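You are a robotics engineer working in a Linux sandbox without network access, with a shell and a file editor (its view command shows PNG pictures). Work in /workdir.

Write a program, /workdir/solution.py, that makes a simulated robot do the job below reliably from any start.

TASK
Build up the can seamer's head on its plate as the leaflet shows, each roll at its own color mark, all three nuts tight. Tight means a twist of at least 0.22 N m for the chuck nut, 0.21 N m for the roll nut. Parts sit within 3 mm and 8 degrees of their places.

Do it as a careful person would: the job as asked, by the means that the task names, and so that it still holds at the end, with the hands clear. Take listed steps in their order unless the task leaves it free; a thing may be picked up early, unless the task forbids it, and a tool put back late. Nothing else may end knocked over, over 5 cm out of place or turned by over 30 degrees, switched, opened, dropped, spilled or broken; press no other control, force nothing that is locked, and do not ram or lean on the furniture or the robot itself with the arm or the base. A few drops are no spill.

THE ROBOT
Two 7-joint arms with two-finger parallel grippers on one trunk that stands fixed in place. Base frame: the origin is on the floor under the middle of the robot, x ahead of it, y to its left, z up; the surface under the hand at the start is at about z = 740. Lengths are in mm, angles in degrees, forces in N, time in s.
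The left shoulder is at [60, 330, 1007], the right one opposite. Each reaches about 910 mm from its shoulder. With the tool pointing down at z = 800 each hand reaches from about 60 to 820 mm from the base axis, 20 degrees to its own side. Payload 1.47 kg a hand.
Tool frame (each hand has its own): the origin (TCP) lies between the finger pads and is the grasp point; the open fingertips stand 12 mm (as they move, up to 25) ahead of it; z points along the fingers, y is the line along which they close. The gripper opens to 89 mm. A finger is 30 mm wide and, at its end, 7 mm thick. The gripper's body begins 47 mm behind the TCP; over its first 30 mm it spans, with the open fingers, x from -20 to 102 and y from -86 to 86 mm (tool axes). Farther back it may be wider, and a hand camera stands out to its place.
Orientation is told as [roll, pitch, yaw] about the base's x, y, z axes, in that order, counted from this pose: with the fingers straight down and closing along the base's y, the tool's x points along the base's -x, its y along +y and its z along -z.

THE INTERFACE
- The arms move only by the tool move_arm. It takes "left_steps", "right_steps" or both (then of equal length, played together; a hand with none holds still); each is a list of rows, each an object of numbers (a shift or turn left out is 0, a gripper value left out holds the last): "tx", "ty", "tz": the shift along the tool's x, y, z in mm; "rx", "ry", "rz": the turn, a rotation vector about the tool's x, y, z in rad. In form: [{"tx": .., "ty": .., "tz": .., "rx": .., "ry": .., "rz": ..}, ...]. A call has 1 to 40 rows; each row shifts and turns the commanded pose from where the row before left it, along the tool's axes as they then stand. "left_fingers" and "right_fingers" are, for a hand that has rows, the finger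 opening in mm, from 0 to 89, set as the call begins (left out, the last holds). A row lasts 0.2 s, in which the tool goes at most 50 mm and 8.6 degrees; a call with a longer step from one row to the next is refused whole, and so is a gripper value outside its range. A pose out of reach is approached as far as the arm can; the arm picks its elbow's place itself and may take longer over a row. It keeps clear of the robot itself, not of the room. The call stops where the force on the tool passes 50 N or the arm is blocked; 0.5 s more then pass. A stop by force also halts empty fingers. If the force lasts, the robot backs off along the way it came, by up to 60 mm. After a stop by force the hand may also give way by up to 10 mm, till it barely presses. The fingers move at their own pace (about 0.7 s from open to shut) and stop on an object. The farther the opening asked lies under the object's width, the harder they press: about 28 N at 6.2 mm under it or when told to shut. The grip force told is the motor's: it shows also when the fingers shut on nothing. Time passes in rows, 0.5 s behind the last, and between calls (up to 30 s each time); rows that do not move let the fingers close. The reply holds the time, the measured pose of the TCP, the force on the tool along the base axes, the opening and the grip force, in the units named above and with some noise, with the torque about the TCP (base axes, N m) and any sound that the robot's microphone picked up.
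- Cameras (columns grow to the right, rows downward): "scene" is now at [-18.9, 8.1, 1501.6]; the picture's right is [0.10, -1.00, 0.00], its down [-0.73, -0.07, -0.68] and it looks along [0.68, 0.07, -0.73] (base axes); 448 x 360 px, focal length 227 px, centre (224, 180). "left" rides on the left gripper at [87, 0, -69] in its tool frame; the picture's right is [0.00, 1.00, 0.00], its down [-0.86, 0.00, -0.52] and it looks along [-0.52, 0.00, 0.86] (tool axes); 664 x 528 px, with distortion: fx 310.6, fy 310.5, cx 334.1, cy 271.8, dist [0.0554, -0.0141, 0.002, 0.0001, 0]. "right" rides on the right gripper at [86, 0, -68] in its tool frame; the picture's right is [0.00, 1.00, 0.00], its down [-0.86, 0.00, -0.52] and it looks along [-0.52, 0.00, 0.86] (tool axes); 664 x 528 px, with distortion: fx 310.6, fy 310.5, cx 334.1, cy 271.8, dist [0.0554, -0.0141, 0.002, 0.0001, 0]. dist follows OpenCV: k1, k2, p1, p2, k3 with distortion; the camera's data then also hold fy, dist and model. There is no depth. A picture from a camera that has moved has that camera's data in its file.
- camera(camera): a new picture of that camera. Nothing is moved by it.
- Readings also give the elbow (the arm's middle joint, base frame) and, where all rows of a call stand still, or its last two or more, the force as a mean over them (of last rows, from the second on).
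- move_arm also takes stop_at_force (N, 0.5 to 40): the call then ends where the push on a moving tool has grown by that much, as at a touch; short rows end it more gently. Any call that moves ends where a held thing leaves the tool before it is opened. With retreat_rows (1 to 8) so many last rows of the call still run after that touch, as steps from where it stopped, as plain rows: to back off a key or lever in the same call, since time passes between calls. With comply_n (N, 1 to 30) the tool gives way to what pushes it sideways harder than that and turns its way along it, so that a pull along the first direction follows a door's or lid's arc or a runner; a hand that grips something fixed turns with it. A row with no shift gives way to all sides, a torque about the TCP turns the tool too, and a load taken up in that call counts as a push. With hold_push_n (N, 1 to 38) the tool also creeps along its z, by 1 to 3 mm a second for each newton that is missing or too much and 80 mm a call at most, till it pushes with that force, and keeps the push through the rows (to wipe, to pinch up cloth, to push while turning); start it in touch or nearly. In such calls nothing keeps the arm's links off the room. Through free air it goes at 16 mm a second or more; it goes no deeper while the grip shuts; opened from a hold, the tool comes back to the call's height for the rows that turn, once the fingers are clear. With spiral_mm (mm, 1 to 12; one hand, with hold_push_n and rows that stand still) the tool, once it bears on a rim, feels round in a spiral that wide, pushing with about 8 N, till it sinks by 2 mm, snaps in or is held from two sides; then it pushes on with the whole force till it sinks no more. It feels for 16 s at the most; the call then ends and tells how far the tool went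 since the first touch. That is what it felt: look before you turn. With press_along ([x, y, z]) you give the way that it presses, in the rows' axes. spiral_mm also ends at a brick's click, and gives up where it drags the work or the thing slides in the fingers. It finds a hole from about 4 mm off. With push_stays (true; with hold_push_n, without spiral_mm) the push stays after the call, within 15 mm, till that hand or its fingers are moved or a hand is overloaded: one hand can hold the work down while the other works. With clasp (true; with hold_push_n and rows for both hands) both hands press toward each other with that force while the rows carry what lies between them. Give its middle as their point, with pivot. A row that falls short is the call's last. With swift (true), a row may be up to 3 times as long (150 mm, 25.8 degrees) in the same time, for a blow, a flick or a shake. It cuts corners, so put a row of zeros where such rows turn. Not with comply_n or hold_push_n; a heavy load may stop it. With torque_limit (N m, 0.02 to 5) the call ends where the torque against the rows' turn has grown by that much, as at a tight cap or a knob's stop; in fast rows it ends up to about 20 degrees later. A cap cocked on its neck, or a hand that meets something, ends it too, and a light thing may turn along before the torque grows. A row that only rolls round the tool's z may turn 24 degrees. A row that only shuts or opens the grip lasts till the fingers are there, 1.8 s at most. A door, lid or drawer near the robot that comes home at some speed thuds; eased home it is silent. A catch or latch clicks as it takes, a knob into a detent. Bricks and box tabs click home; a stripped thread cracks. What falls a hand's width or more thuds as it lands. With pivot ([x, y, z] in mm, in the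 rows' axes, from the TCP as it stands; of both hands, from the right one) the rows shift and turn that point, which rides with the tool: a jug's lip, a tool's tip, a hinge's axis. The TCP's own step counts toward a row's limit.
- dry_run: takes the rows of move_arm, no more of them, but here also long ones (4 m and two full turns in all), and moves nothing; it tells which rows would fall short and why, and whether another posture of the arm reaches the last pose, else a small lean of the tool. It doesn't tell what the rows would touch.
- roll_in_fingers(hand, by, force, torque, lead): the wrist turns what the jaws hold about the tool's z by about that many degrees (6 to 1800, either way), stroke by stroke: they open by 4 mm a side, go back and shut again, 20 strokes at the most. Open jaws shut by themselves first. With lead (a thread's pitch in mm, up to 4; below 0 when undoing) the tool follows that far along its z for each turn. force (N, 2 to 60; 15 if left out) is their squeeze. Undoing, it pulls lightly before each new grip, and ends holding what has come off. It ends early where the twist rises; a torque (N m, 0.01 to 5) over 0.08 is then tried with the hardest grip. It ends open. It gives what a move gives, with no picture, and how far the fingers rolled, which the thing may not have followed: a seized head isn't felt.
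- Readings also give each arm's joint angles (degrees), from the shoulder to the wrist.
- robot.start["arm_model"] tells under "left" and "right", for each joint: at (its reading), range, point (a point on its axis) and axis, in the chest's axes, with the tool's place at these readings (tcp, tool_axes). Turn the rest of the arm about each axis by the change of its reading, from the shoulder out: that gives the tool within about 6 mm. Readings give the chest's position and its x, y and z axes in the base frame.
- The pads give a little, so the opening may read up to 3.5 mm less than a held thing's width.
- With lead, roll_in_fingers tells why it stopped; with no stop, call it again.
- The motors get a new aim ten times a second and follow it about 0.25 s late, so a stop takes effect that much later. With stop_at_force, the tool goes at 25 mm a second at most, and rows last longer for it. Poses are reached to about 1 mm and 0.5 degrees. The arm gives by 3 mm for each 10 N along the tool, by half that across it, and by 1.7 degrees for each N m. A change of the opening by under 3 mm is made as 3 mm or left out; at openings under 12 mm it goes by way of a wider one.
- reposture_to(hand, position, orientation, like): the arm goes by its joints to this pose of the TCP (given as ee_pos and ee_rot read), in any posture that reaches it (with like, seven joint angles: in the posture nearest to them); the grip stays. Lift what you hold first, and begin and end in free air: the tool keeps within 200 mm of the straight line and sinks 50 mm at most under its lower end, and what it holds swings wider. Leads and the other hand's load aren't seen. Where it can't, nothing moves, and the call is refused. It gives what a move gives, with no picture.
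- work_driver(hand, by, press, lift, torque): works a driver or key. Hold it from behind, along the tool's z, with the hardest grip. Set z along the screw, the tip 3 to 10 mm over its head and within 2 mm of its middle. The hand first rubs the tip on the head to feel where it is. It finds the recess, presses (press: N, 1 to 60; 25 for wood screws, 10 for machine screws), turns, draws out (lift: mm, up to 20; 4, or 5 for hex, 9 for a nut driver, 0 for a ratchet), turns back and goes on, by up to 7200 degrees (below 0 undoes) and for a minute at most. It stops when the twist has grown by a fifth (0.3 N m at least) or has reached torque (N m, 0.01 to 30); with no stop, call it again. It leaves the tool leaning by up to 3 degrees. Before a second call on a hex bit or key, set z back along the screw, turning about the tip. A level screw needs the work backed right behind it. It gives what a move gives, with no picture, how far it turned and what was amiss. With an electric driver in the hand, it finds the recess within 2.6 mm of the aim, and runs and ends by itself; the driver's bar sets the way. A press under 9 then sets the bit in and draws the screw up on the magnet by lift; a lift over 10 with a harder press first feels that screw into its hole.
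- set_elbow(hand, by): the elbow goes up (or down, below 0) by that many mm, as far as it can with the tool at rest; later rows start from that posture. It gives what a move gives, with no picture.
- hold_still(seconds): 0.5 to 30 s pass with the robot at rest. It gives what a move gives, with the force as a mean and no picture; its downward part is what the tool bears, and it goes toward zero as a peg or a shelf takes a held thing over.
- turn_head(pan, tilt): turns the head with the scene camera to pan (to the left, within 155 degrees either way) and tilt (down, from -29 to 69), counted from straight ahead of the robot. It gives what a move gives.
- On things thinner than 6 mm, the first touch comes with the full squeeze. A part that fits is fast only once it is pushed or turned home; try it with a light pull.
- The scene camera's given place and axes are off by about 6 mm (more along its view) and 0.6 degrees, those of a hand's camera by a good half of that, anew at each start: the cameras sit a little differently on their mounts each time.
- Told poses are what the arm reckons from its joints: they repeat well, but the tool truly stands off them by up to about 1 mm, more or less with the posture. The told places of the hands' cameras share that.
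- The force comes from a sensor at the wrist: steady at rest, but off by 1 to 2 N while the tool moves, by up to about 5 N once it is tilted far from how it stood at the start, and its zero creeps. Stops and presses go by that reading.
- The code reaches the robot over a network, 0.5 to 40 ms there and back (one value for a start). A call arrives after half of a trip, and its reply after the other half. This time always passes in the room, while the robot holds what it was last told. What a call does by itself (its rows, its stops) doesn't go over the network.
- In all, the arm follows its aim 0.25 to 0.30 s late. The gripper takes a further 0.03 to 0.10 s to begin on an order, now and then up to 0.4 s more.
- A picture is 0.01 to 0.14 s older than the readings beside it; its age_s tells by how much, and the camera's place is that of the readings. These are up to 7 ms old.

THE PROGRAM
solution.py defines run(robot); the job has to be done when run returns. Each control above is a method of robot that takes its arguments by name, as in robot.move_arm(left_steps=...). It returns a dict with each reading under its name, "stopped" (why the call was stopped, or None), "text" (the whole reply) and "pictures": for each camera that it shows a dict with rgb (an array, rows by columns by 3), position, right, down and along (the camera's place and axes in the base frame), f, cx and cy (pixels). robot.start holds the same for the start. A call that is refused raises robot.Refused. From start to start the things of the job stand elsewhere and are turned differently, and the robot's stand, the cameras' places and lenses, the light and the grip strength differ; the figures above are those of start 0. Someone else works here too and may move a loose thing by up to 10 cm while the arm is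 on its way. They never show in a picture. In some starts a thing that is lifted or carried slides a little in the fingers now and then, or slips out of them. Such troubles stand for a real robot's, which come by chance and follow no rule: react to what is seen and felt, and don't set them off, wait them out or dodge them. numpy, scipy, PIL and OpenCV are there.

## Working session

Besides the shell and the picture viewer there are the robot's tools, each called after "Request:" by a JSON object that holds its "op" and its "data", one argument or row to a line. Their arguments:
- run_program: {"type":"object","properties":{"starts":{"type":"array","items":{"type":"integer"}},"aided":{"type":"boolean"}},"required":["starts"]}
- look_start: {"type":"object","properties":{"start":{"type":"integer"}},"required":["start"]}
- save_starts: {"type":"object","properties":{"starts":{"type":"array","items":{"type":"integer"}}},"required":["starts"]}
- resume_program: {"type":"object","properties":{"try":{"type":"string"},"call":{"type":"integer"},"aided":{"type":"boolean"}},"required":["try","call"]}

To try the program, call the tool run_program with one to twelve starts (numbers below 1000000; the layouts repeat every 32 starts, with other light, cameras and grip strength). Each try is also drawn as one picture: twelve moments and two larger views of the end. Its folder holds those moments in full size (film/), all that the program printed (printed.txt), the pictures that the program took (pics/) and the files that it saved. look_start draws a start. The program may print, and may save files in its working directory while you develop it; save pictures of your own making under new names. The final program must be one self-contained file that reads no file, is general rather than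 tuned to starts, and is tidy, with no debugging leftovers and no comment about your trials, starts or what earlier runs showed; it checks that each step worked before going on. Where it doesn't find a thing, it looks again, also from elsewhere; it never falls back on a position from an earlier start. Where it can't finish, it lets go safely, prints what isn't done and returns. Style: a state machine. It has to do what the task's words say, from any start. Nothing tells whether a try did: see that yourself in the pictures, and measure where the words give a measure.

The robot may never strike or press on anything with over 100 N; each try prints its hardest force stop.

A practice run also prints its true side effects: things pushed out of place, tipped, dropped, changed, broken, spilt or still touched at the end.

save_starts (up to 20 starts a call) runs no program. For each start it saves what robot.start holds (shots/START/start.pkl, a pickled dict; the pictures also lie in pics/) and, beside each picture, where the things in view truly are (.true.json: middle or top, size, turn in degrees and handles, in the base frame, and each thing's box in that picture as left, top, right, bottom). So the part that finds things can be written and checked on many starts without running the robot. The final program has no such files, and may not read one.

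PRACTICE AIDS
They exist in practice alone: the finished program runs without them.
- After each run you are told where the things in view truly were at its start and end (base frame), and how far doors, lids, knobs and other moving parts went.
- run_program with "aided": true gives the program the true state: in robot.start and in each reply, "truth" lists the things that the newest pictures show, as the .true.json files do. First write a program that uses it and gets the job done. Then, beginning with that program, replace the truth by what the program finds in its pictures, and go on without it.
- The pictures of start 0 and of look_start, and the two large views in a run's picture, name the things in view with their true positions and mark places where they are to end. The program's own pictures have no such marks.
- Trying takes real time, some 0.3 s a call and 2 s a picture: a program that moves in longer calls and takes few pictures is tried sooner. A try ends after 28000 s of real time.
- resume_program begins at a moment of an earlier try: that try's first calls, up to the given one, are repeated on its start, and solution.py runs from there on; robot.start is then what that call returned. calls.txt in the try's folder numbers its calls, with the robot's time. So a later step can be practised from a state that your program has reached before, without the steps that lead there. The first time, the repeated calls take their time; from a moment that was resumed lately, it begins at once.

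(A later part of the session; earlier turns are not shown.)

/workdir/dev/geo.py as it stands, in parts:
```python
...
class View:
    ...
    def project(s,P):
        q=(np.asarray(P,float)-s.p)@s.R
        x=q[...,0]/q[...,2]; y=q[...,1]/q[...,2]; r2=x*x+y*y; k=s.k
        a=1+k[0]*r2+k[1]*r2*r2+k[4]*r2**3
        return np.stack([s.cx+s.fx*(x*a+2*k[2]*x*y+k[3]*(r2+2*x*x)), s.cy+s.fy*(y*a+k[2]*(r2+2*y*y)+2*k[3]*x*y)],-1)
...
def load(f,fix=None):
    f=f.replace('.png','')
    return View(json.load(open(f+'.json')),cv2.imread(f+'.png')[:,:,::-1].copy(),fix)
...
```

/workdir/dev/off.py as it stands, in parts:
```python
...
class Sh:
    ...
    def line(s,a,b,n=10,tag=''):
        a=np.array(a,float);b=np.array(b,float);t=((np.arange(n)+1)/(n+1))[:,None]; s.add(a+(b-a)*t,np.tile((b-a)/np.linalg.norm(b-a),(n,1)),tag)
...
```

```bash
cd /workdir; cat dev/off.py; cat dev/fitplate.py; cat dev/tile.py; ls runs/007_start1 runs/007_start1/pics
```

```text
"""offline edge fit with free dimensions"""
from geo import *
from scipy.optimize import least_squares
from scipy.ndimage import map_coordinates, gaussian_filter1d
class Sh:
    def __init__(s,eye): s.eye=eye; s.P=[];s.T=[];s.sol=[];s.tag=[]
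    def add(s,P,T,tag): s.P.append(P); s.T.append(T); s.tag+= [tag]*len(P)
    def ring(s,x,y,r,z,n=24,tag=''):
        a=np.arange(n)*2*np.pi/n; s.add(np.c_[x+r*np.cos(a),y+r*np.sin(a),z+0*a],np.c_[-np.sin(a),np.cos(a),0*a],tag)
    def line(s,a,b,n=10,tag=''):
        a=np.array(a,float);b=np.array(b,float);t=((np.arange(n)+1)/(n+1))[:,None]; s.add(a+(b-a)*t,np.tile((b-a)/np.linalg.norm(b-a),(n,1)),tag)
    def wall(s,x,y,r,z0,z1,n=6,tag=''):
        d=s.eye[:2]-[x,y]; D=np.linalg.norm(d); b=np.arctan2(d[1],d[0]); h=np.arccos(min(1,r/D))
        for a in(b+h,b-h): s.line([x+r*np.cos(a),y+r*np.sin(a),z0],[x+r*np.cos(a),y+r*np.sin(a),z1],n,tag)
    def rect(s,x0,x1,y0,y1,z,n=10,tag=''):
        c=[(x0,y0,z),(x1,y0,z),(x1,y1,z),(x0,y1,z)]
        for i in range(4): s.line(c[i],c[(i+1)%4],n,tag)
    def cyl(s,x,y,ri,ro,z0,z1): s.sol.append(lambda Q:(np.hypot(Q[...,0]-x,Q[...,1]-y)<ro-.1)&(np.hypot(Q[...,0]-x,Q[...,1]-y)>=ri+(.1 if ri else 0))&(Q[...,2]>z0)&(Q[...,2]<z1-.1))
    def box(s,lo,hi): s.sol.append(lambda Q:((Q>np.array(lo)+.05)&(Q<np.array(hi)-.05)).all(-1))
    def done(s): s.P=np.vstack(s.P); s.T=np.vstack(s.T); s.tag=np.array(s.tag); return s
    def visible(s):
        d=s.eye-s.P; d/=np.linalg.norm(d,axis=1)[:,None]
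        Q=s.P[:,None]+d[:,None]*np.r_[np.arange(.5,10,.5),np.arange(10,110,2.)][None,:,None]
        v=np.ones(len(d),bool)
        for f in s.sol: v&=~f(Q).any(1)
        return v
def find(img,uv,n,L):
    o=np.arange(-L-2,L+2.01,.25); t=np.c_[-n[:,1],n[:,0]]
    pr=0
    for k in(-1,0,1):
        q=(uv[:,None]+n[:,None]*o[None,:,None]+k*t[:,None]).astype(np.float32)
        pr=pr+cv2.remap(img,q[...,0],q[...,1],cv2.INTER_CUBIC)/3
    g=np.linalg.norm(gaussian_filter1d(pr,2,axis=1,order=1),axis=2)*4
    pk=(g[:,1:-1]>g[:,2:])&(g[:,1:-1]>=g[:,:-2])&(abs(o[1:-1])<=L)
    sc=np.where(pk,g[:,1:-1]*np.exp(-.5*(o[1:-1]/L)**2),0)
    i=sc.argmax(1)+1; j=np.arange(len(i)); a,b,c=g[j,i-1],g[j,i],g[j,i+1]
    return o[i]+.125*(a-c)/np.minimum(a-2*b+c,-1e-6), np.where(sc.max(1)>0,b,0)
def Rz(a): return Rot.from_euler('z',a,degrees=True).as_matrix()
def fingermask(uv):
    u,v=uv[:,0],uv[:,1]
    return (u>3)&(u<660)&(v>3)&((v<305)|((u>232)&(u<435)&(v<460)))
def fit(items,par,free,Ls=(8,6,4,3,2,2,1.5),prior={},verbose=True):
    """items: (view,fixname,builder(par,eye)->Sh, pose(par)->(R,t))"""
    def geom(it,p):
        v,fx,b,ps=it; v.set(np.array([p[fx+str(k)] for k in range(6)])*[1,1,1,np.pi/180,np.pi/180,np.pi/180]); R,t=ps(p)
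        sh=b(p,R.T@(v.p-t)).done(); return sh,v.project(sh.P@R.T+t),R,t
    for L in Ls:
        obs=[]
        for it in items:
            sh,uv,R,t=geom(it,par); v=it[0]
            tg=v.project((sh.P+.1*sh.T)@R.T+t)-uv; ln=np.linalg.norm(tg,axis=1); tg/=ln[:,None]+1e-9; n=np.c_[tg[:,1],-tg[:,0]]
            k=np.flatnonzero(sh.visible()&fingermask(uv))
            o,g=find(v.rgb.astype(np.float32),uv[k],n[k],L); ok=g>3; k=k[ok]
            obs.append((k,uv[k]+n[k]*o[ok,None],n[k],np.minimum(1,g[ok]/12),sh.tag[k]))
        def res(x):
            p=dict(par); p.update(zip(free,x))
            return np.concatenate([((geom(it,p)[1][k]-q)*n).sum(1)*w for it,(k,q,n,w,_) in zip(items,obs)]+[[(p[k]-m)/s for k,(m,s) in prior.items()]])
        r=least_squares(res,[par[k] for k in free],loss='cauchy',f_scale=L/4,max_nfev=6)
        par.update(zip(free,r.x))
    if verbose: print('mad',np.median(abs(r.fun)),{k:round(float(par[k]),2) for k in free})
    return obs,geom
def draw(items,par,obs,geom,C,half,n=400):
    out=[]
    for it,(k,q,nn,w,_) in zip(items,obs):
        sh,uv,R,t=geom(it,par); v=it[0]; c=v.project(np.array(C,float) if C is not None else t); h=int(half*310/np.linalg.norm(v.p-t)); s=n/(2*h)
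        M=np.array([[-s,0,n/2+s*c[0]],[0,-s,n/2+s*c[1]]]); im=cv2.warpAffine(v.rgb,M,(n,n),flags=cv2.INTER_CUBIC)
        for a,b in zip(uv[k],q):
            a=M@[*a,1]; b=M@[*b,1]; cv2.line(im,tuple((a*16).astype(int)),tuple((b*16).astype(int)),(255,255,0),1,cv2.LINE_AA,4); cv2.circle(im,tuple((a*16).astype(int)),14,(255,0,0),-1,cv2.LINE_AA,4)
        out.append(im)
    return out
def sheet(ims,cols,f='/workdir/pics/a.png'):
    ims=list(ims)
    while len(ims)%cols: ims.append(ims[0]*0)
    cv2.imwrite(f,np.vstack([np.hstack(ims[i:i+cols]) for i in range(0,len(ims),cols)])[:,:,::-1])
from off import *
import pickle
D='/workdir/runs/004_start0/pics/'; D3='/workdir/runs/003_start0/pics/'
def plate(p,eye):
    s=Sh(eye); a,b=p['a'],p['b']; th=p['th']
    c=[(-a,-b),(a,-b),(a,b),(-a,b)]
    for i in range(4):
        p0,p1=np.array(c[i]),np.array(c[(i+1)%4]); nr=np.array([p1[1]-p0[1],p0[0]-p1[0]])
        z=-th if nr@(eye[:2]-p0)>0 else 0
        s.line([*p0,z],[*p1,z],24,'out')
    s.box([-a,-b,-th],[a,b,0])
    for y in(-p['py'],p['py']):
        for x,r,h,ch in[(p['bx'],p['br'],p['bh'],p['bc']),(p['sx'],p['sr'],p['sh'],p['sc'])]:
            s.ring(x,y,r-ch,h,12); s.wall(x,y,r,2,h-ch,5); s.cyl(x,y,0,r,0,h-ch); s.ring(x,y,r,h-ch,12)
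    x=p['cx']
    s.ring(x,0,p['r1'],p['h1'],20); s.wall(x,0,p['r1'],1,p['h1'],4); s.cyl(x,0,0,p['r1'],0,p['h1'])
    q=p['q']; s.rect(x-q,x+q,-q,q,p['h2'],4); s.box([x-q,-q,0],[x+q,q,p['h2']])
    q2=p['q2']; s.rect(x-q2,x+q2,-q2,q2,p['h3'],4)
    for i in(-q,q):
        for j in(-q,q): s.line([x+i,j,p['h1']+2],[x+i,j,p['h2']],4)
    s.wall(x,0,p['r3'],p['h3'],p['h4']-1,5); s.cyl(x,0,0,p['r3'],0,p['h4']-1); s.ring(x,0,p['r4'],p['h4'],12)
    return s
if __name__=='__main__':
    fs=[D+'%03d_left'%i for i in(8,11,15,18,22,25,29,32,36,39,43,46,50,53)]+[D3+'%03d_left'%i for i in(2,4,9)]
    par=dict(a=60,b=90,th=12,py=56,bx=-37,br=7,bh=26,bc=1.5,sx=34,sr=4,sh=20,sc=1.5,cx=0,r1=11,h1=17,q=8,h2=33,q2=6.5,h3=35,r3=5,h4=56,r4=3.8,X=638.7,Y=9,Z=780,yaw=0,**{'L%d'%k:0 for k in range(6)})
    pose=lambda p:(Rz(p['yaw']),np.array([p['X'],p['Y'],p['Z']]))
    items=[(load(f),'L',plate,pose) for f in fs]
    cam=['L%d'%k for k in range(6)]
    fit(items,par,['X','Y','yaw']+cam,(12,10,8,6,4))
    fit(items,par,['X','Y','Z','yaw','a','b','th','bh','sh','h4','py','bx','sx']+cam,(5,4,3))
    obs,geom=fit(items,par,list(par),(3,2,2,1.5))
    pickle.dump(par,open('plate.pkl','wb'))
    ims=draw(items,par,obs,geom,None,115,620)
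    sheet([ims[i] for i in(1,3,4,6,9,12)],3)
import sys, cv2, numpy as np
out=sys.argv[1]; cols=int(sys.argv[2]); sc=float(sys.argv[3]); fs=sys.argv[4:]
ims=[]
for f in fs:
    im=cv2.imread(f)
    if 'scene' not in f and 'film' not in f: im=im[::-1,::-1].copy()
    im=cv2.resize(im,(int(664*sc),int(528*sc)),interpolation=cv2.INTER_CUBIC if sc>1 else cv2.INTER_AREA)
    cv2.putText(im,f.split('/')[-1],(5,18),0,0.6,(0,0,255),2); ims.append(im)
while len(ims)%cols: ims.append(ims[0]*0)
cv2.imwrite(out,np.vstack([np.hstack(ims[i:i+cols]) for i in range(0,len(ims),cols)]))
runs/007_start1:
calls.txt
film
film.png
log.jsonl
pics
printed.txt
solution.py

runs/007_start1/pics:
000_left.json
000_left.png
000_right.json
000_right.png
000_scene.json
000_scene.png
004_left.json
004_left.png
006_left.json
006_left.png
008_left.json
008_left.png
011_left.json
011_left.png
013_left.json
013_left.png
016_left.json
016_left.png
018_left.json
018_left.png
020_left.json
020_left.png
024_right.json
024_right.png
027_right.json
027_right.png
029_right.json
029_right.png
032_right.json
032_right.png
034_right.json
034_right.png
037_right.json
037_right.png
039_right.json
039_right.png
041_right.json
041_right.png
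```

```bash
cd /workdir; python dev/tile.py pics/a.png 3 0.9 runs/007_start1/pics/000_scene.png runs/007_start1/pics/0{04,06,08,11,13,16,18,20}_left.png; python dev/tile.py pics/b.png 3 0.9 runs/007_start4/pics/000_scene.png $(ls runs/007_start4/pics/*_right.png | tail -8); head -1 runs/007_start1/log.jsonl | cut -c1-2500; cat runs/007_start1/printed.txt | cut -c1-220
```

```text
{"h": "left", "pos": [560.0, 59.7, 1020.2], "rot": [0.1, -20.1, 3.6], "w": 88.8, "truth": [{"name": "chuck spacer", "centre": [747.0, 196.0, 749.0], "size": [36.0, 36.0, 19.0], "yaw": 15.0, "tilt": 0, "foot_top_z": [740.0, 759.0]}, {"name": "seaming chuck", "centre": [577.0, -225.0, 748.0], "size": [52.0, 52.0, 17.0], "yaw": 137.0, "tilt": 0, "foot_top_z": [740.0, 757.0]}, {"name": "roll arm", "centre": [552.0, -8.0, 770.0], "size": [30.0, 100.0, 60.0], "yaw": 83.0, "tilt": 0, "foot_top_z": [740.0, 800.0]}, {"name": "bronze bushing", "centre": [759.0, 350.0, 751.0], "size": [26.0, 26.0, 23.0], "yaw": -111.0, "tilt": 0, "foot_top_z": [740.0, 763.0]}, {"name": "gold seaming roll", "centre": [788.0, -156.0, 748.0], "size": [46.0, 46.0, 17.0], "yaw": 96.0, "tilt": 0, "foot_top_z": [740.0, 757.0]}, {"name": "thrust collar", "centre": [623.0, 326.0, 744.0], "size": [27.0, 27.0, 8.0], "yaw": 132.0, "tilt": 0, "foot_top_z": [740.0, 748.0]}, {"name": "roll arm", "centre": [548.0, 104.0, 770.0], "size": [30.0, 100.0, 60.0], "yaw": 29.0, "tilt": 0, "foot_top_z": [740.0, 800.0]}, {"name": "bronze bushing", "centre": [790.0, -91.0, 751.0], "size": [26.0, 26.0, 23.0], "yaw": -144.0, "tilt": 0, "foot_top_z": [740.0, 763.0]}, {"name": "blue seaming roll", "centre": [837.0, 317.0, 748.0], "size": [46.0, 46.0, 17.0], "yaw": 164.0, "tilt": 0, "foot_top_z": [740.0, 757.0]}, {"name": "thrust collar", "centre": [694.0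, -63.0, 744.0], "size": [27.0, 27.0, 8.0], "yaw": 172.0, "tilt": 0, "foot_top_z": [740.0, 748.0]}, {"name": "chuck nut", "centre": [688.0, -150.0, 748.0], "size": [34.0, 34.0, 16.0], "yaw": 169.0, "tilt": 0, "foot_top_z": [740.0, 756.0]}, {"name": "roll nut", "centre": [546.0, -136.0, 747.0], "size": [28.0, 28.0, 14.0], "yaw": 176.0, "tilt": 0, "foot_top_z": [740.0, 754.0]}, {"name": "leaflet", "centre": [953.0, 14.0, 873.0], "size": [420.0, 193.0, 265.0], "yaw": -90.0, "tilt": 0, "foot_top_z": [740.0, 1005.0]}]}
[691.  55.]
right [ 330. -450. 1020.] 320 0 t 2.8 err [0.3 0.2 0.3] slack 309 [37.2, -54.3, -41.4, 137.9, -32.6, 88.6, -105.2] [-89.9, -488.0, 1209.8]  []
left [ 560.   60. 1020.] 32 -20 t 5.2 err [ 0.  -0.3  0.2] slack 168 [40.9, 5.5, -9.1, 107.4, -13.8, 51.5, -137.3] [126.3, 284.0, 1294.0]  []
left [670.  64. 950.] 35 -8 t 7.0 err [-0.7 -0.2 -0.3] slack 59 [30.7, 35.3, -8.2, 72.8, 0.3, 65.7, -144.7] [246.1, 229.1, 1216.1]  []
left [663.  67. 950.] 100 0 t 9.9 err [-0.1 -0.5  0.2] slack 36 [33.9, 42.0, -17.7, 61.2, 11.9, 78.5, -85.6] [263.0, 213.0, 1190.8]  []
left [663.  67. 950.] 165 8 t 12.7 err [ 0.4 -0.4  0. ] slack 71 [43.2, 35.9, -29.4, 76.1, 21.3, 65.5, -26.6] [229.9, 205.8, 1218.1]  []
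left [663.  67. 950.] 230 0 t 15.6 err [ 0.3 -0.2  0.5] slack 36 [43.9, 45.9, -37.2, 60.3, 26.1, 81.3, 38.2] [255.0, 187.3, 1181.1]  []
left [663.  67. 950.] 300 0 t 18.6 err [0.  0.  0.1] slack 36 [49.0, 49.2, -48.4, 60.2, 34.8, 83.5, 104.5] [250.0, 170.9, 1172.2]  []
left [ 640.  330. 1000.] 320 -10 t 21.0 err [-0.2  0.1  0.4] slack 125 [51.0, 29.8, -68.1, 93.2, 37.5, 72.1, 116.1] [200.0, 234.0, 1250.9]  []
left [ 480.  250. 1000.] 320 0 t 23.1 err [0.4 0.3 0.3] slack 223 [113.0, 27.9, -113.7, 119.9, 26.6, 74.0, 118.0] [57.9, 202.0, 1276.0]  []
left [ 330.  450. 1020.] 180 0 t 28.9 err [ 0.5 -0.3 -0.9] slack 309 [127.0, 39.8, -158.1, 140.1, 14.5, 78.0, -14.8] [-14.9, 198.0, 1262.9]  []
right [ 560.  -60. 1020.] 328 -20 t 32.3 err [-0.1  0.2 -0.5] slack 168 [77.2, 7.7, -47.4, 107.7, -7.2, 50.6, -142.0] [114.1, -266.1, 1293.1]  []
right [628.  16. 950.] 325 -8 t 34.1 err [0.5 0.  0.1] slack 59 [56.8, 40.4, -37.1, 71.7, 20.4, 68.1, -154.8] [208.0, -162.1, 1202.9]  []
right [628.  16. 950.] 260 0 t 37.0 err [ 0.5  0.1 -0.4] slack 30 [52.9, 49.4, -42.5, 56.7, 31.1, 83.6, -93.0] [237.8, -153.7, 1168.0]  []
right [628.  16. 950.] 195 8 t 39.8 err [ 0.6 -0.1  0.2] slack 65 [64.6, 46.4, -55.5, 72.2, 42.0, 73.1, -35.7] [199.0, -137.9, 1187.0]  []
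right [628.  16. 950.] 130 0 t 42.6 err [ 0.1 -0.1 -0.4] slack 30 [58.6, 56.1, -60.4, 55.0, 46.2, 89.3, 31.8] [232.9, -134.2, 1149.1]  []
right [628.  16. 950.] 60 0 t 45.7 err [ 0.1 -0.1 -0.2] slack 30 [60.6, 59.0, -67.6, 55.1, 52.5, 91.5, 99.9] [230.9, -126.0, 1141.0]  []
right [ 640. -330. 1000.] 40 -10 t 48.5 err [ 0.5 -0.6 -0.2] slack 125 [56.5, 47.0, -87.0, 91.3, 56.6, 84.0, 106.8] [222.9, -179.0, 1204.9]  []
right [ 480. -250. 1000.] 40 0 t 50.6 err [ 0.6 -0.8  0.3] slack 223 [97.7, 50.9, -111.7, 117.7, 46.2, 87.5, 102.3] [78.9, -110.1, 1207.0]  []
right [ 330. -450. 1020.] 180 0 t 56.4 err [ 0.3 -0.1 -1.3] slack 309 [122.3, 40.8, -154.5, 139.6, 16.5, 79.0, -17.1] [-4.0, -186.9, 1259.8]  []
```

View /workdir/pics/a.png

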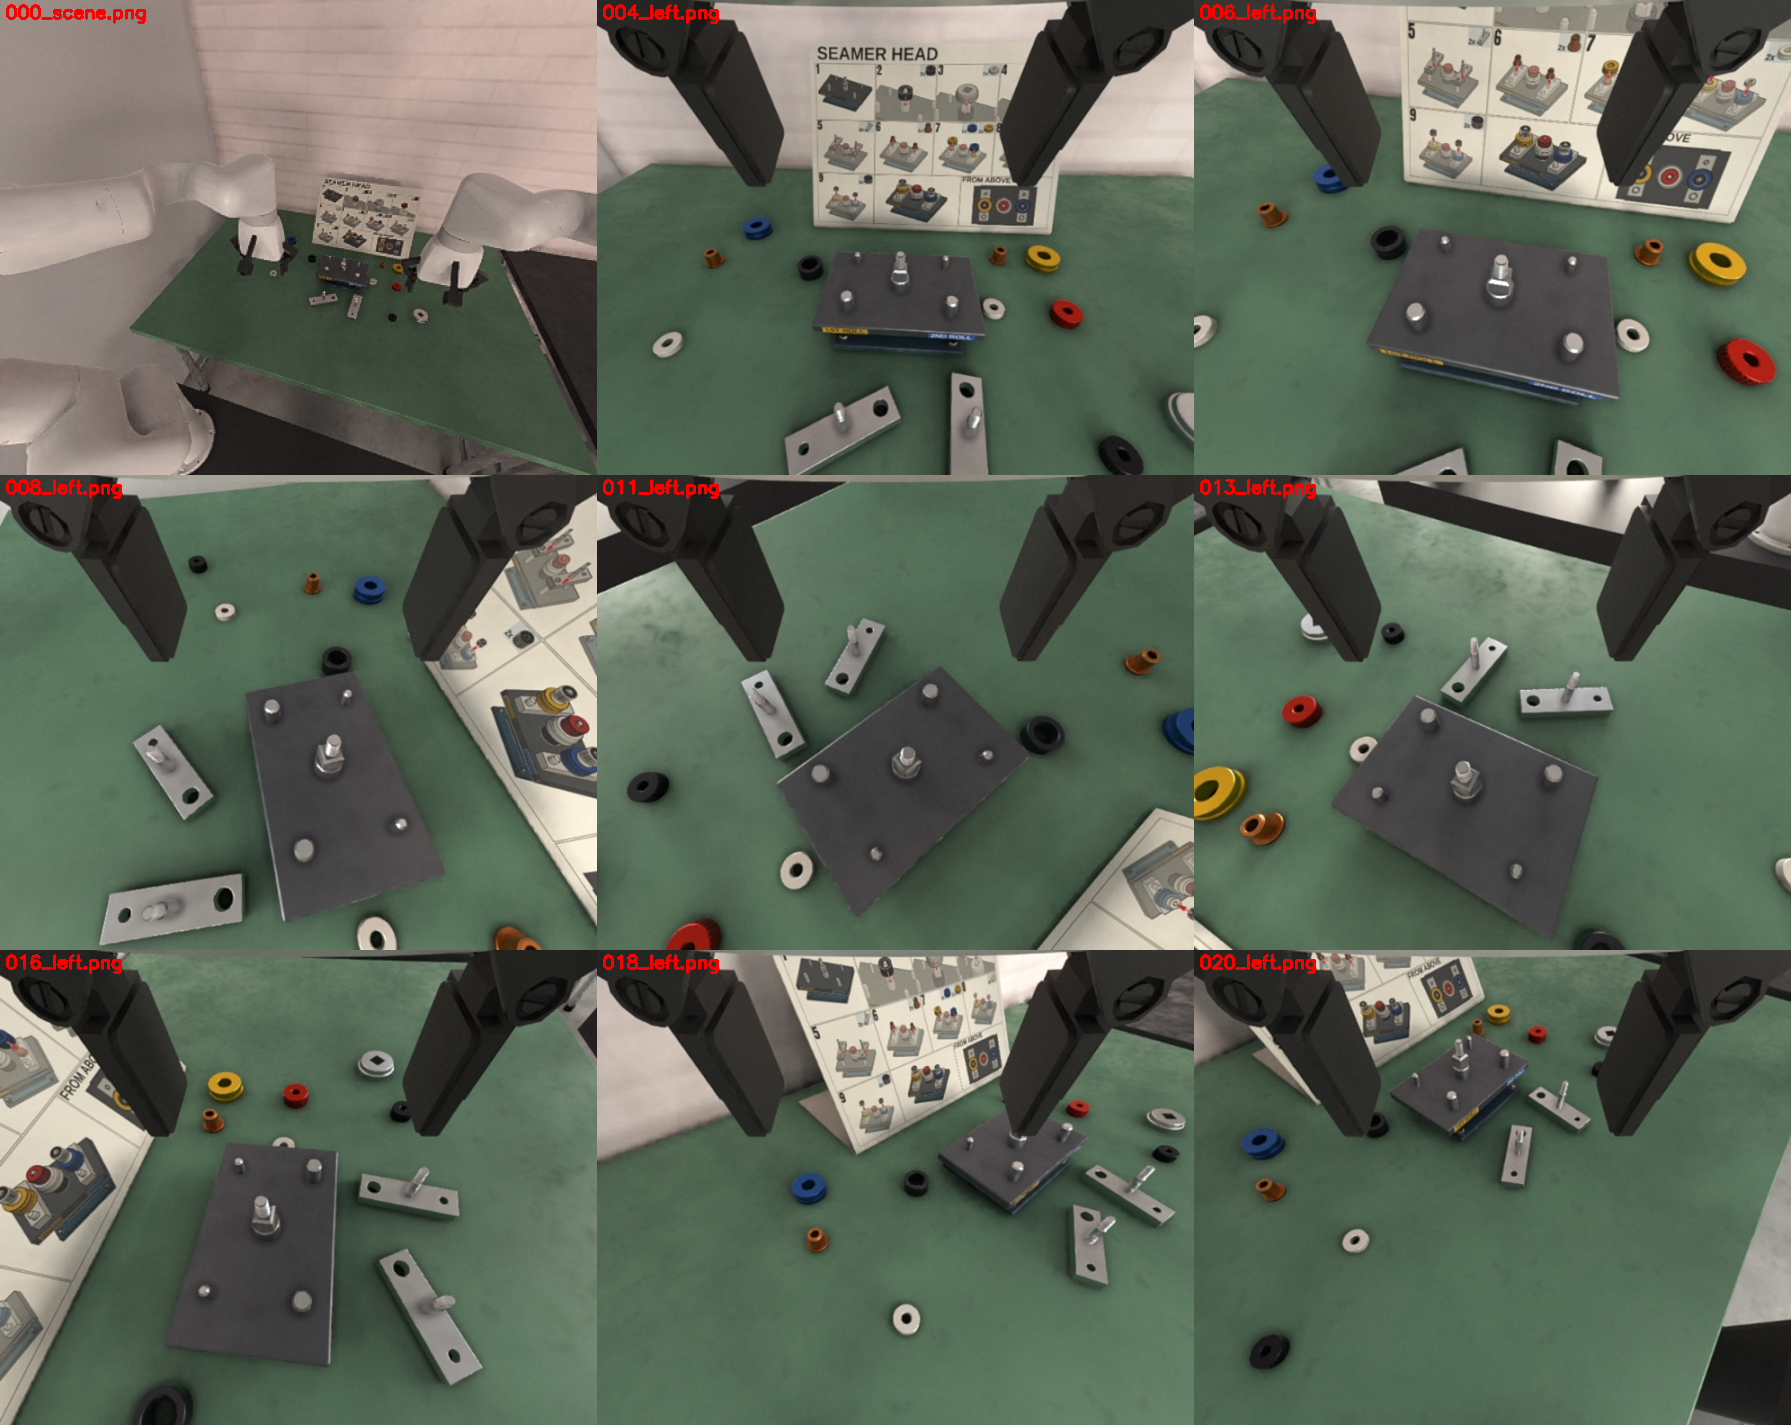

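View /workdir/pics/b.png

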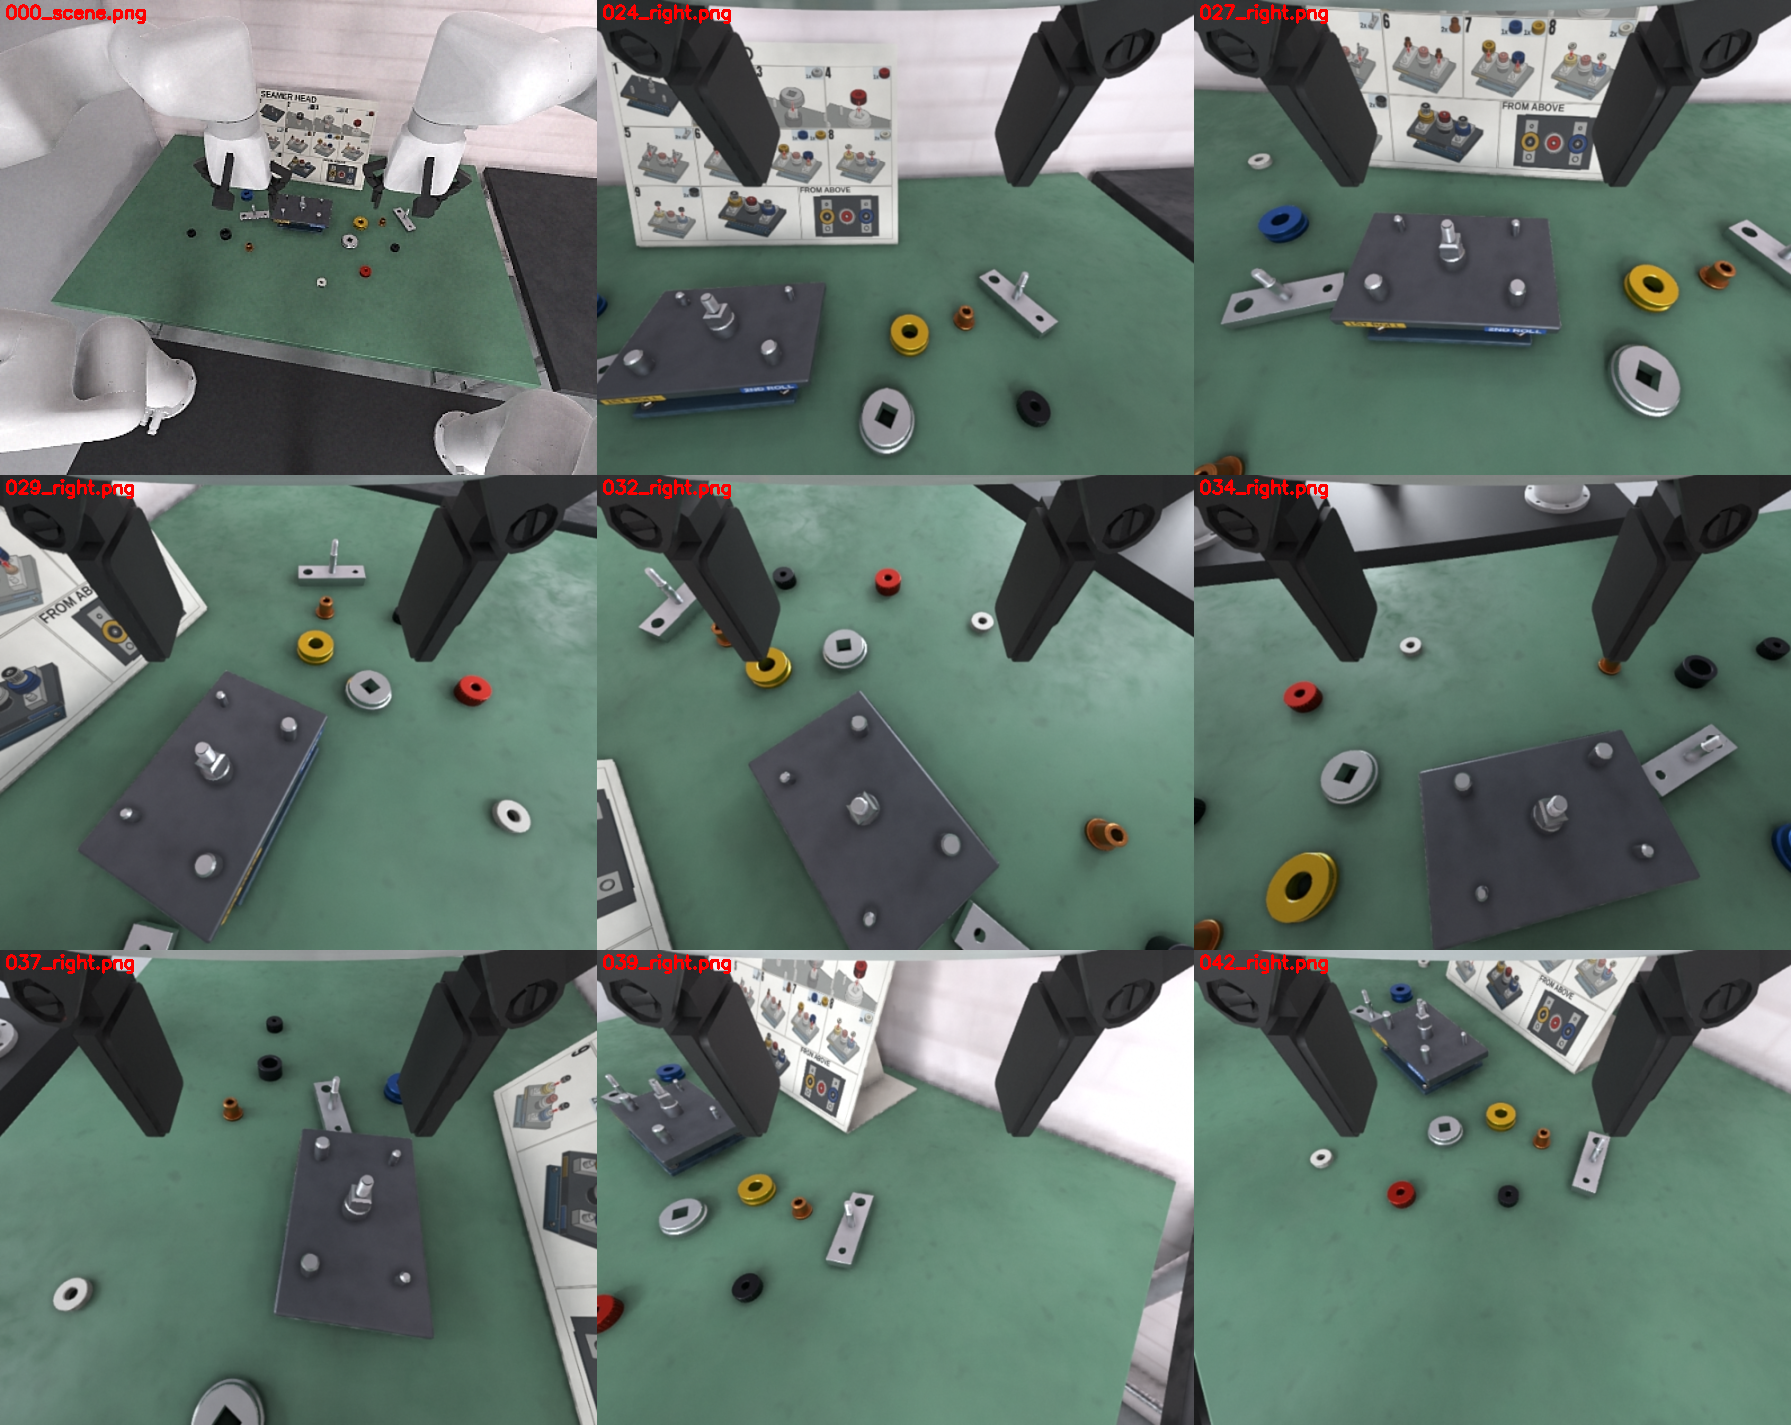

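```bash
cd /workdir; cat > dev/top.py <<'E'
from geo import *
import glob,sys
out=[]
for st in sys.argv[1:]:
    D=f'/workdir/runs/007_start{st}/'
    L=[json.loads(l) for l in open(D+'log.jsonl')]
    lf=[t for l in L for t in (l['truth'] or []) if t['name']=='leaflet']
    print(st,lf[0]['centre'],lf[0]['yaw'],lf[0]['size'])
    X,Y=np.meshgrid(np.arange(1300,0,-3.),np.arange(900,-900,-3.),indexing='ij')
    v=load(D+'pics/000_scene'); uv=v.project(np.stack([X,Y,X*0+740],-1)).astype(np.float32)
    im=cv2.remap(v.rgb,uv[...,0],uv[...,1],1)
    for y in range(-800,900,100): cv2.line(im,(int((900-y)/3),0),(int((900-y)/3),1000),(255,255,0) if y%500 else (255,0,0),1)
    for x in range(0,1300,100): cv2.line(im,(0,int((1300-x)/3)),(1000,int((1300-x)/3)),(255,255,0) if x%500 else (255,0,0),1)
    out.append(im)
while len(out)%3: out.append(out[0]*0)
cv2.imwrite('/workdir/pics/a.png',np.vstack([np.hstack(out[i:i+3]) for i in range(0,len(out),3)])[:,:,::-1])
E
cd dev; python top.py 1 2 4 6 7 8 10 11 12
```

```text
1 [953.0, 14.0, 873.0] -90.0 [420.0, 193.0, 265.0]
2 [919.0, 60.0, 873.0] -90.0 [420.0, 193.0, 265.0]
4 [916.0, 119.0, 873.0] -93.0 [420.0, 193.0, 265.0]
6 [969.0, -90.0, 873.0] -90.0 [420.0, 193.0, 265.0]
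7 [907.0, -84.0, 873.0] -85.0 [420.0, 193.0, 265.0]
8 [912.0, 3.0, 873.0] -92.0 [420.0, 193.0, 265.0]
10 [910.0, 115.0, 873.0] -88.0 [420.0, 193.0, 265.0]
11 [921.0, 106.0, 873.0] -90.0 [420.0, 193.0, 265.0]
12 [918.0, 98.0, 873.0] -90.0 [420.0, 193.0, 265.0]
```

View /workdir/pics/a.png

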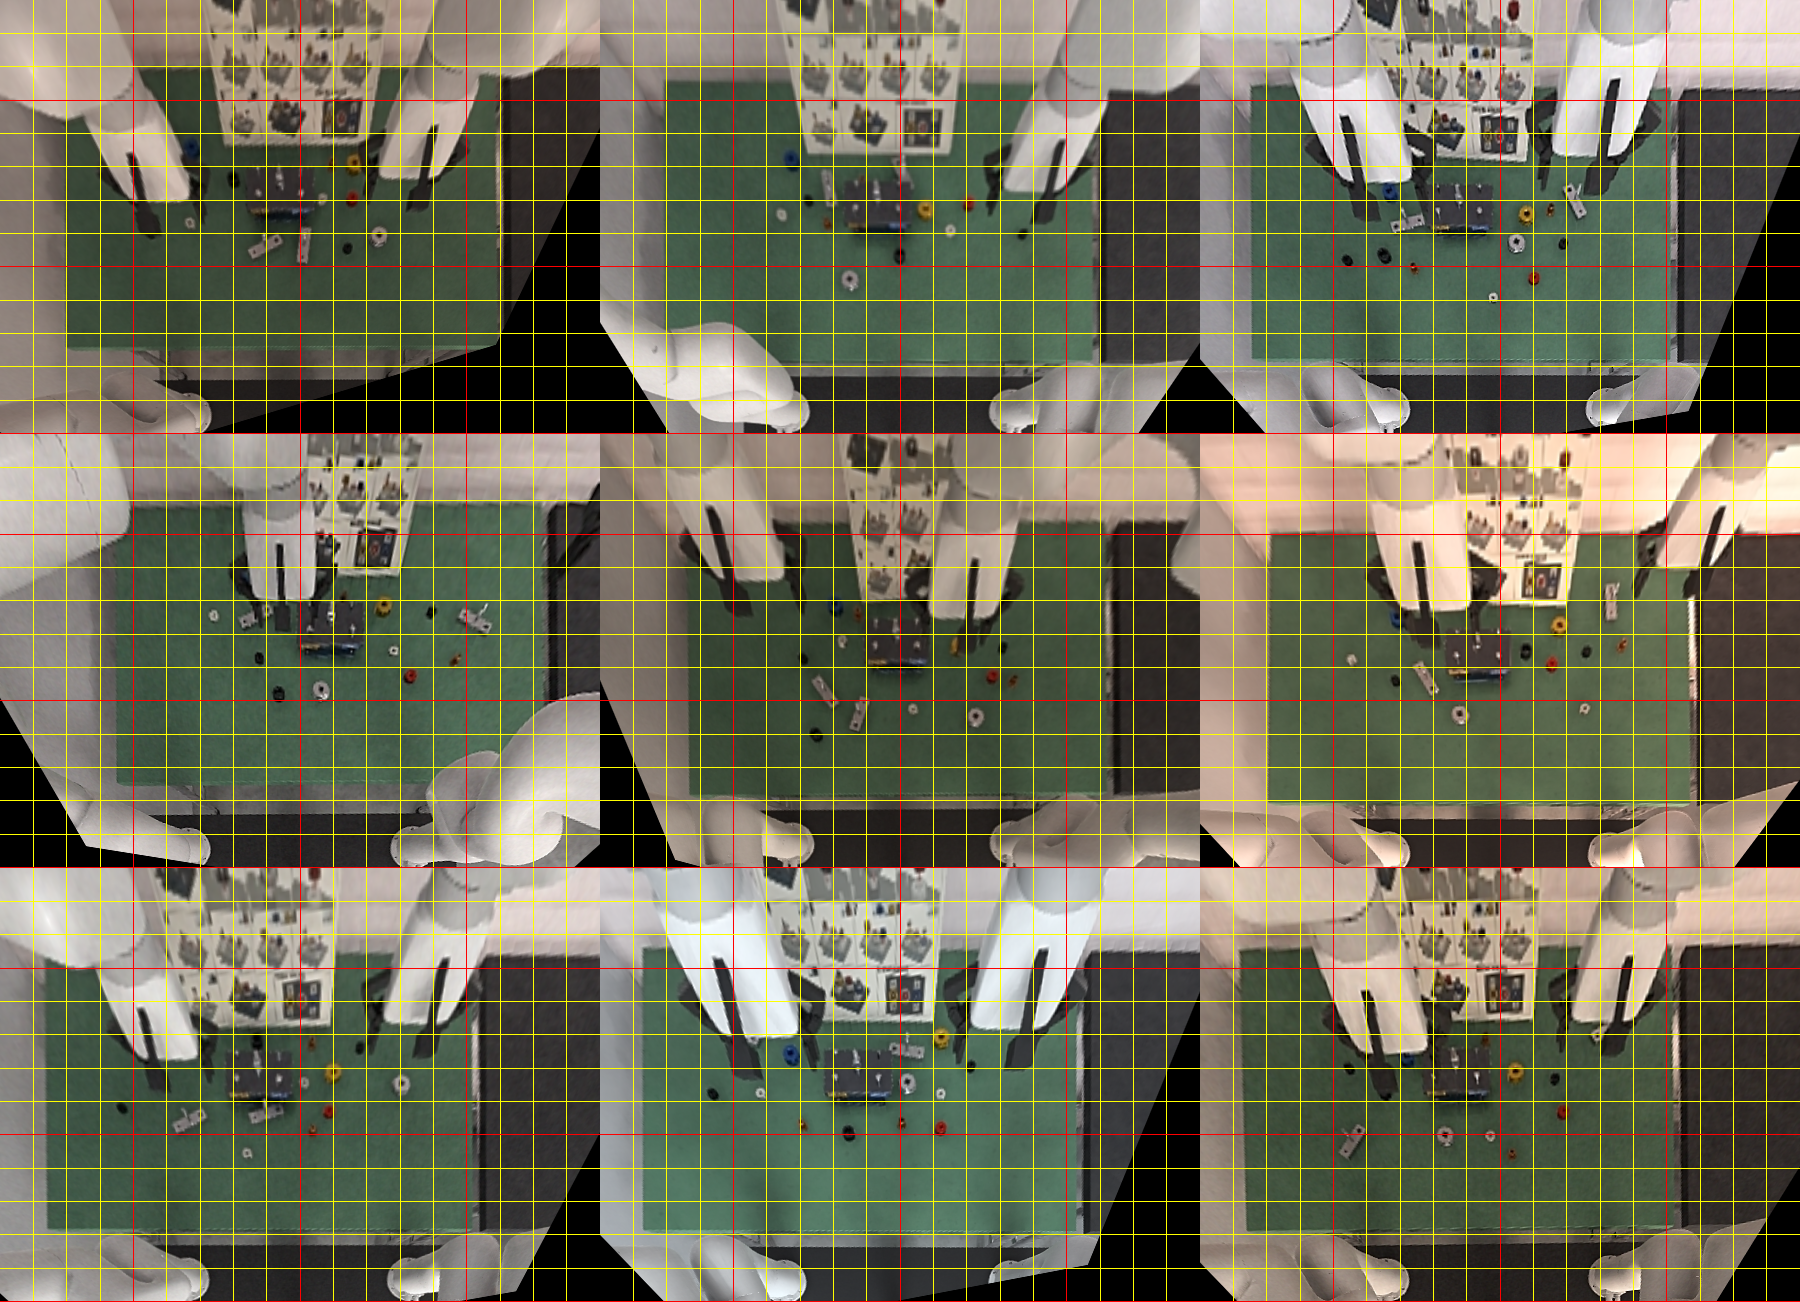

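```bash
cd /workdir; ls runs/005_start0/pics/*.png | sed 's/.*\///' | tr '\n' ' '; python dev/tile.py pics/a.png 3 0.95 $(ls runs/005_start0/pics/*_right.png | tail -n +2 | sed -n '1,9p'); cat dev/fitparts.py; cat dev/hand.py | head -40
```

```text
000_left.png 000_right.png 000_scene.png 003_left.png 006_left.png 008_left.png 010_left.png 013_left.png 015_left.png 017_left.png 047_right.png 050_right.png 052_right.png 061_right.png 067_right.png 069_right.png 075_right.png 078_right.png 081_right.png 087_right.png 093_right.png 095_right.png 100_right.png 103_right.png 106_right.png 112_right.png 118_right.png 120_right.png 125_right.png 128_right.png 131_right.png 134_right.png from off import *
import pickle, fitplate
D='/workdir/runs/004_start0/pics/'; D3='/workdir/runs/003_start0/pics/'
par=pickle.load(open('plate.pkl','rb'))
par.update(py=58,bx=-36,sx=36,cx=0)
pose=lambda p:(Rz(p['yaw']),np.array([p['X'],p['Y'],p['Z']]))
fs=[D+'%03d_left'%i for i in(8,11,15,18,22,25,29,32,36,39,43,46,50,53)]+[D3+'%03d_left'%i for i in(2,4,9,11)]
fit([(load(f),'L',fitplate.plate,pose) for f in fs],par,[k for k in par if k not in('py','bx','sx','cx')],(2,2,1.5))
cam={k:par[k] for k in par if k[0]=='L'}; cam.update({'R%d'%k:0 for k in range(6)})
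def lathe(nm,steps):
    def b(p,eye):
        s=Sh(eye); z0=0
        for r,z in steps:
            r=p[nm+r]; z=p[nm+z]; s.cyl(0,0,p.get(nm+'ri',0),r,z0,z); s.ring(0,0,r,z,32); s.wall(0,0,r,z0,z,4)
            if z0==0: s.ring(0,0,r,0,32)
            z0=z
        if nm+'ri' in p: s.ring(0,0,p[nm+'ri'],z0,20)
        else: q=p[nm+'q']; s.rect(-q,q,-q,q,z0,6)
        return s
    return b
def arm(p,eye):
    s=Sh(eye); a,b,h=p['al'],p['aw'],p['ah']; s.rect(-a,a,-b,b,h,14); s.rect(-a,a,-b,b,0,10); s.box([-a,-b,0],[a,b,h])
    s.ring(p['ax1'],0,p['ar1'],h,16); s.ring(p['ax2'],0,p['ar2'],h,12); x=p['ax0']
    s.wall(x,0,p['ar3'],h,p['ah3'],8); s.cyl(x,0,0,p['ar3'],0,p['ah3']); s.ring(x,0,p['ar3'],p['ah3'],12)
    s.wall(x,0,p['ar4'],p['ah3']+1,p['ah4']-1,6); s.cyl(x,0,0,p['ar4'],0,p['ah4']-1); s.ring(x,0,p['ar5'],p['ah4'],12)
    return s
def ps(nm): return lambda p:(Rz(p.get(nm+'yaw',0)),np.array([p[nm+'X'],p[nm+'Y'],740.]))
P=dict(cam); items=[]; 
def add(nm,b,xy,fs,**d):
    P.update({nm+k:v for k,v in d.items()}); P[nm+'X'],P[nm+'Y']=xy
    for f in fs: items.append((load(f),'L' if 'left' in f else 'R',b,ps(nm)))
F=lambda s:[D+f for f in s.split()]
one=[('r','h')]
add('col',lathe('col',one),(441,159),F('061_left 063_left 066_left'),r=13.5,h=8,ri=5.5)
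add('bus',lathe('bus',[('r','h'),('r2','h2')]),(636,250),F('071_left 073_left 075_left'),r=13,h=4,r2=8.5,h2=22,ri=5.5)
add('nut',lathe('nut',one),(639,373),F('080_left 082_left 085_left'),r=14,h=14,ri=4.3)
add('a',arm,(429,36),F('090_left 092_left 095_left')+[D3+'011_left'],l=50,w=15,h=14,x1=-36,r1=7.5,x2=36,r2=4.5,x0=0,r3=5,h3=42,r4=4,h4=60,r5=3,yaw=-8)
add('red',lathe('red',one),(459,-159),F('101_right 103_right 106_right'),r=17,h=16,ri=5.3)
add('spa',lathe('spa',one),(524,-104),F('111_right 113_right 115_right'),r=18,h=19,ri=12)
add('rol',lathe('rol',one),(630,-192),F('120_right 122_right 125_right'),r=23,h=17,ri=9.5)
add('chu',lathe('chu',[('r','h'),('r2','h2')]),(564,-362),F('129_right 132_right 134_right'),r=26,h=10,r2=23,h2=17,q=8.5,yaw=4)
fit(items,P,[k for k in P if k[-1] in'XY' or k[0]=='R'],(10,8,6,4,3))
obs,geom=fit(items,P,[k for k in P if k[0]!='L'],(3,2,2,1.5))
sheet(draw(items,P,obs,geom,None,42,270),7)
from off import *
D='/workdir/runs/005_start0/pics/'
R0=np.diag([-1.,1,-1])
ims=[]
for f,yaw,ax in[('047_right',30,1),('050_right',30,1),('052_right',120,0)]:
    v=load(D+f,np.array([0,5.,-11,0,0,0])*0); R=Rz(yaw)@R0; s=3
    a=np.arange(-115,115,1/s); z=np.arange(-200,40,1/s)
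    P=np.zeros((len(z),len(a),3)); P[...,ax]=a[None]; P[...,2]=z[:,None]
    uv=v.project(P@R.T+[400,60,900]).astype(np.float32); im=cv2.remap(v.rgb,uv[...,0],uv[...,1],cv2.INTER_CUBIC)
    im=(255*(im/255.)**.6).astype(np.uint8)
    for k in range(-100,120,20): cv2.line(im,((k+115)*s,0),((k+115)*s,999),(255,255,0),1); cv2.putText(im,str(k),((k+115)*s,12),0,.4,(255,0,0))
    for k in range(-200,40,20): cv2.line(im,(0,(k+200)*s),(999,(k+200)*s),(255,255,0),1); cv2.putText(im,str(k),(0,(k+200)*s),0,.4,(255,0,0))
    ims.append(im)
sheet(ims,3)
im=[ (255*(cv2.resize(cv2.imread(D+f)[300:528,60:600][::-1,::-1,::-1],None,fx=1.8,fy=1.8,interpolation=2)/255.)**.55).astype(np.uint8) for f in('003_left.png','010_left.png')]
sheet(im,2,'/workdir/pics/b.png')
```

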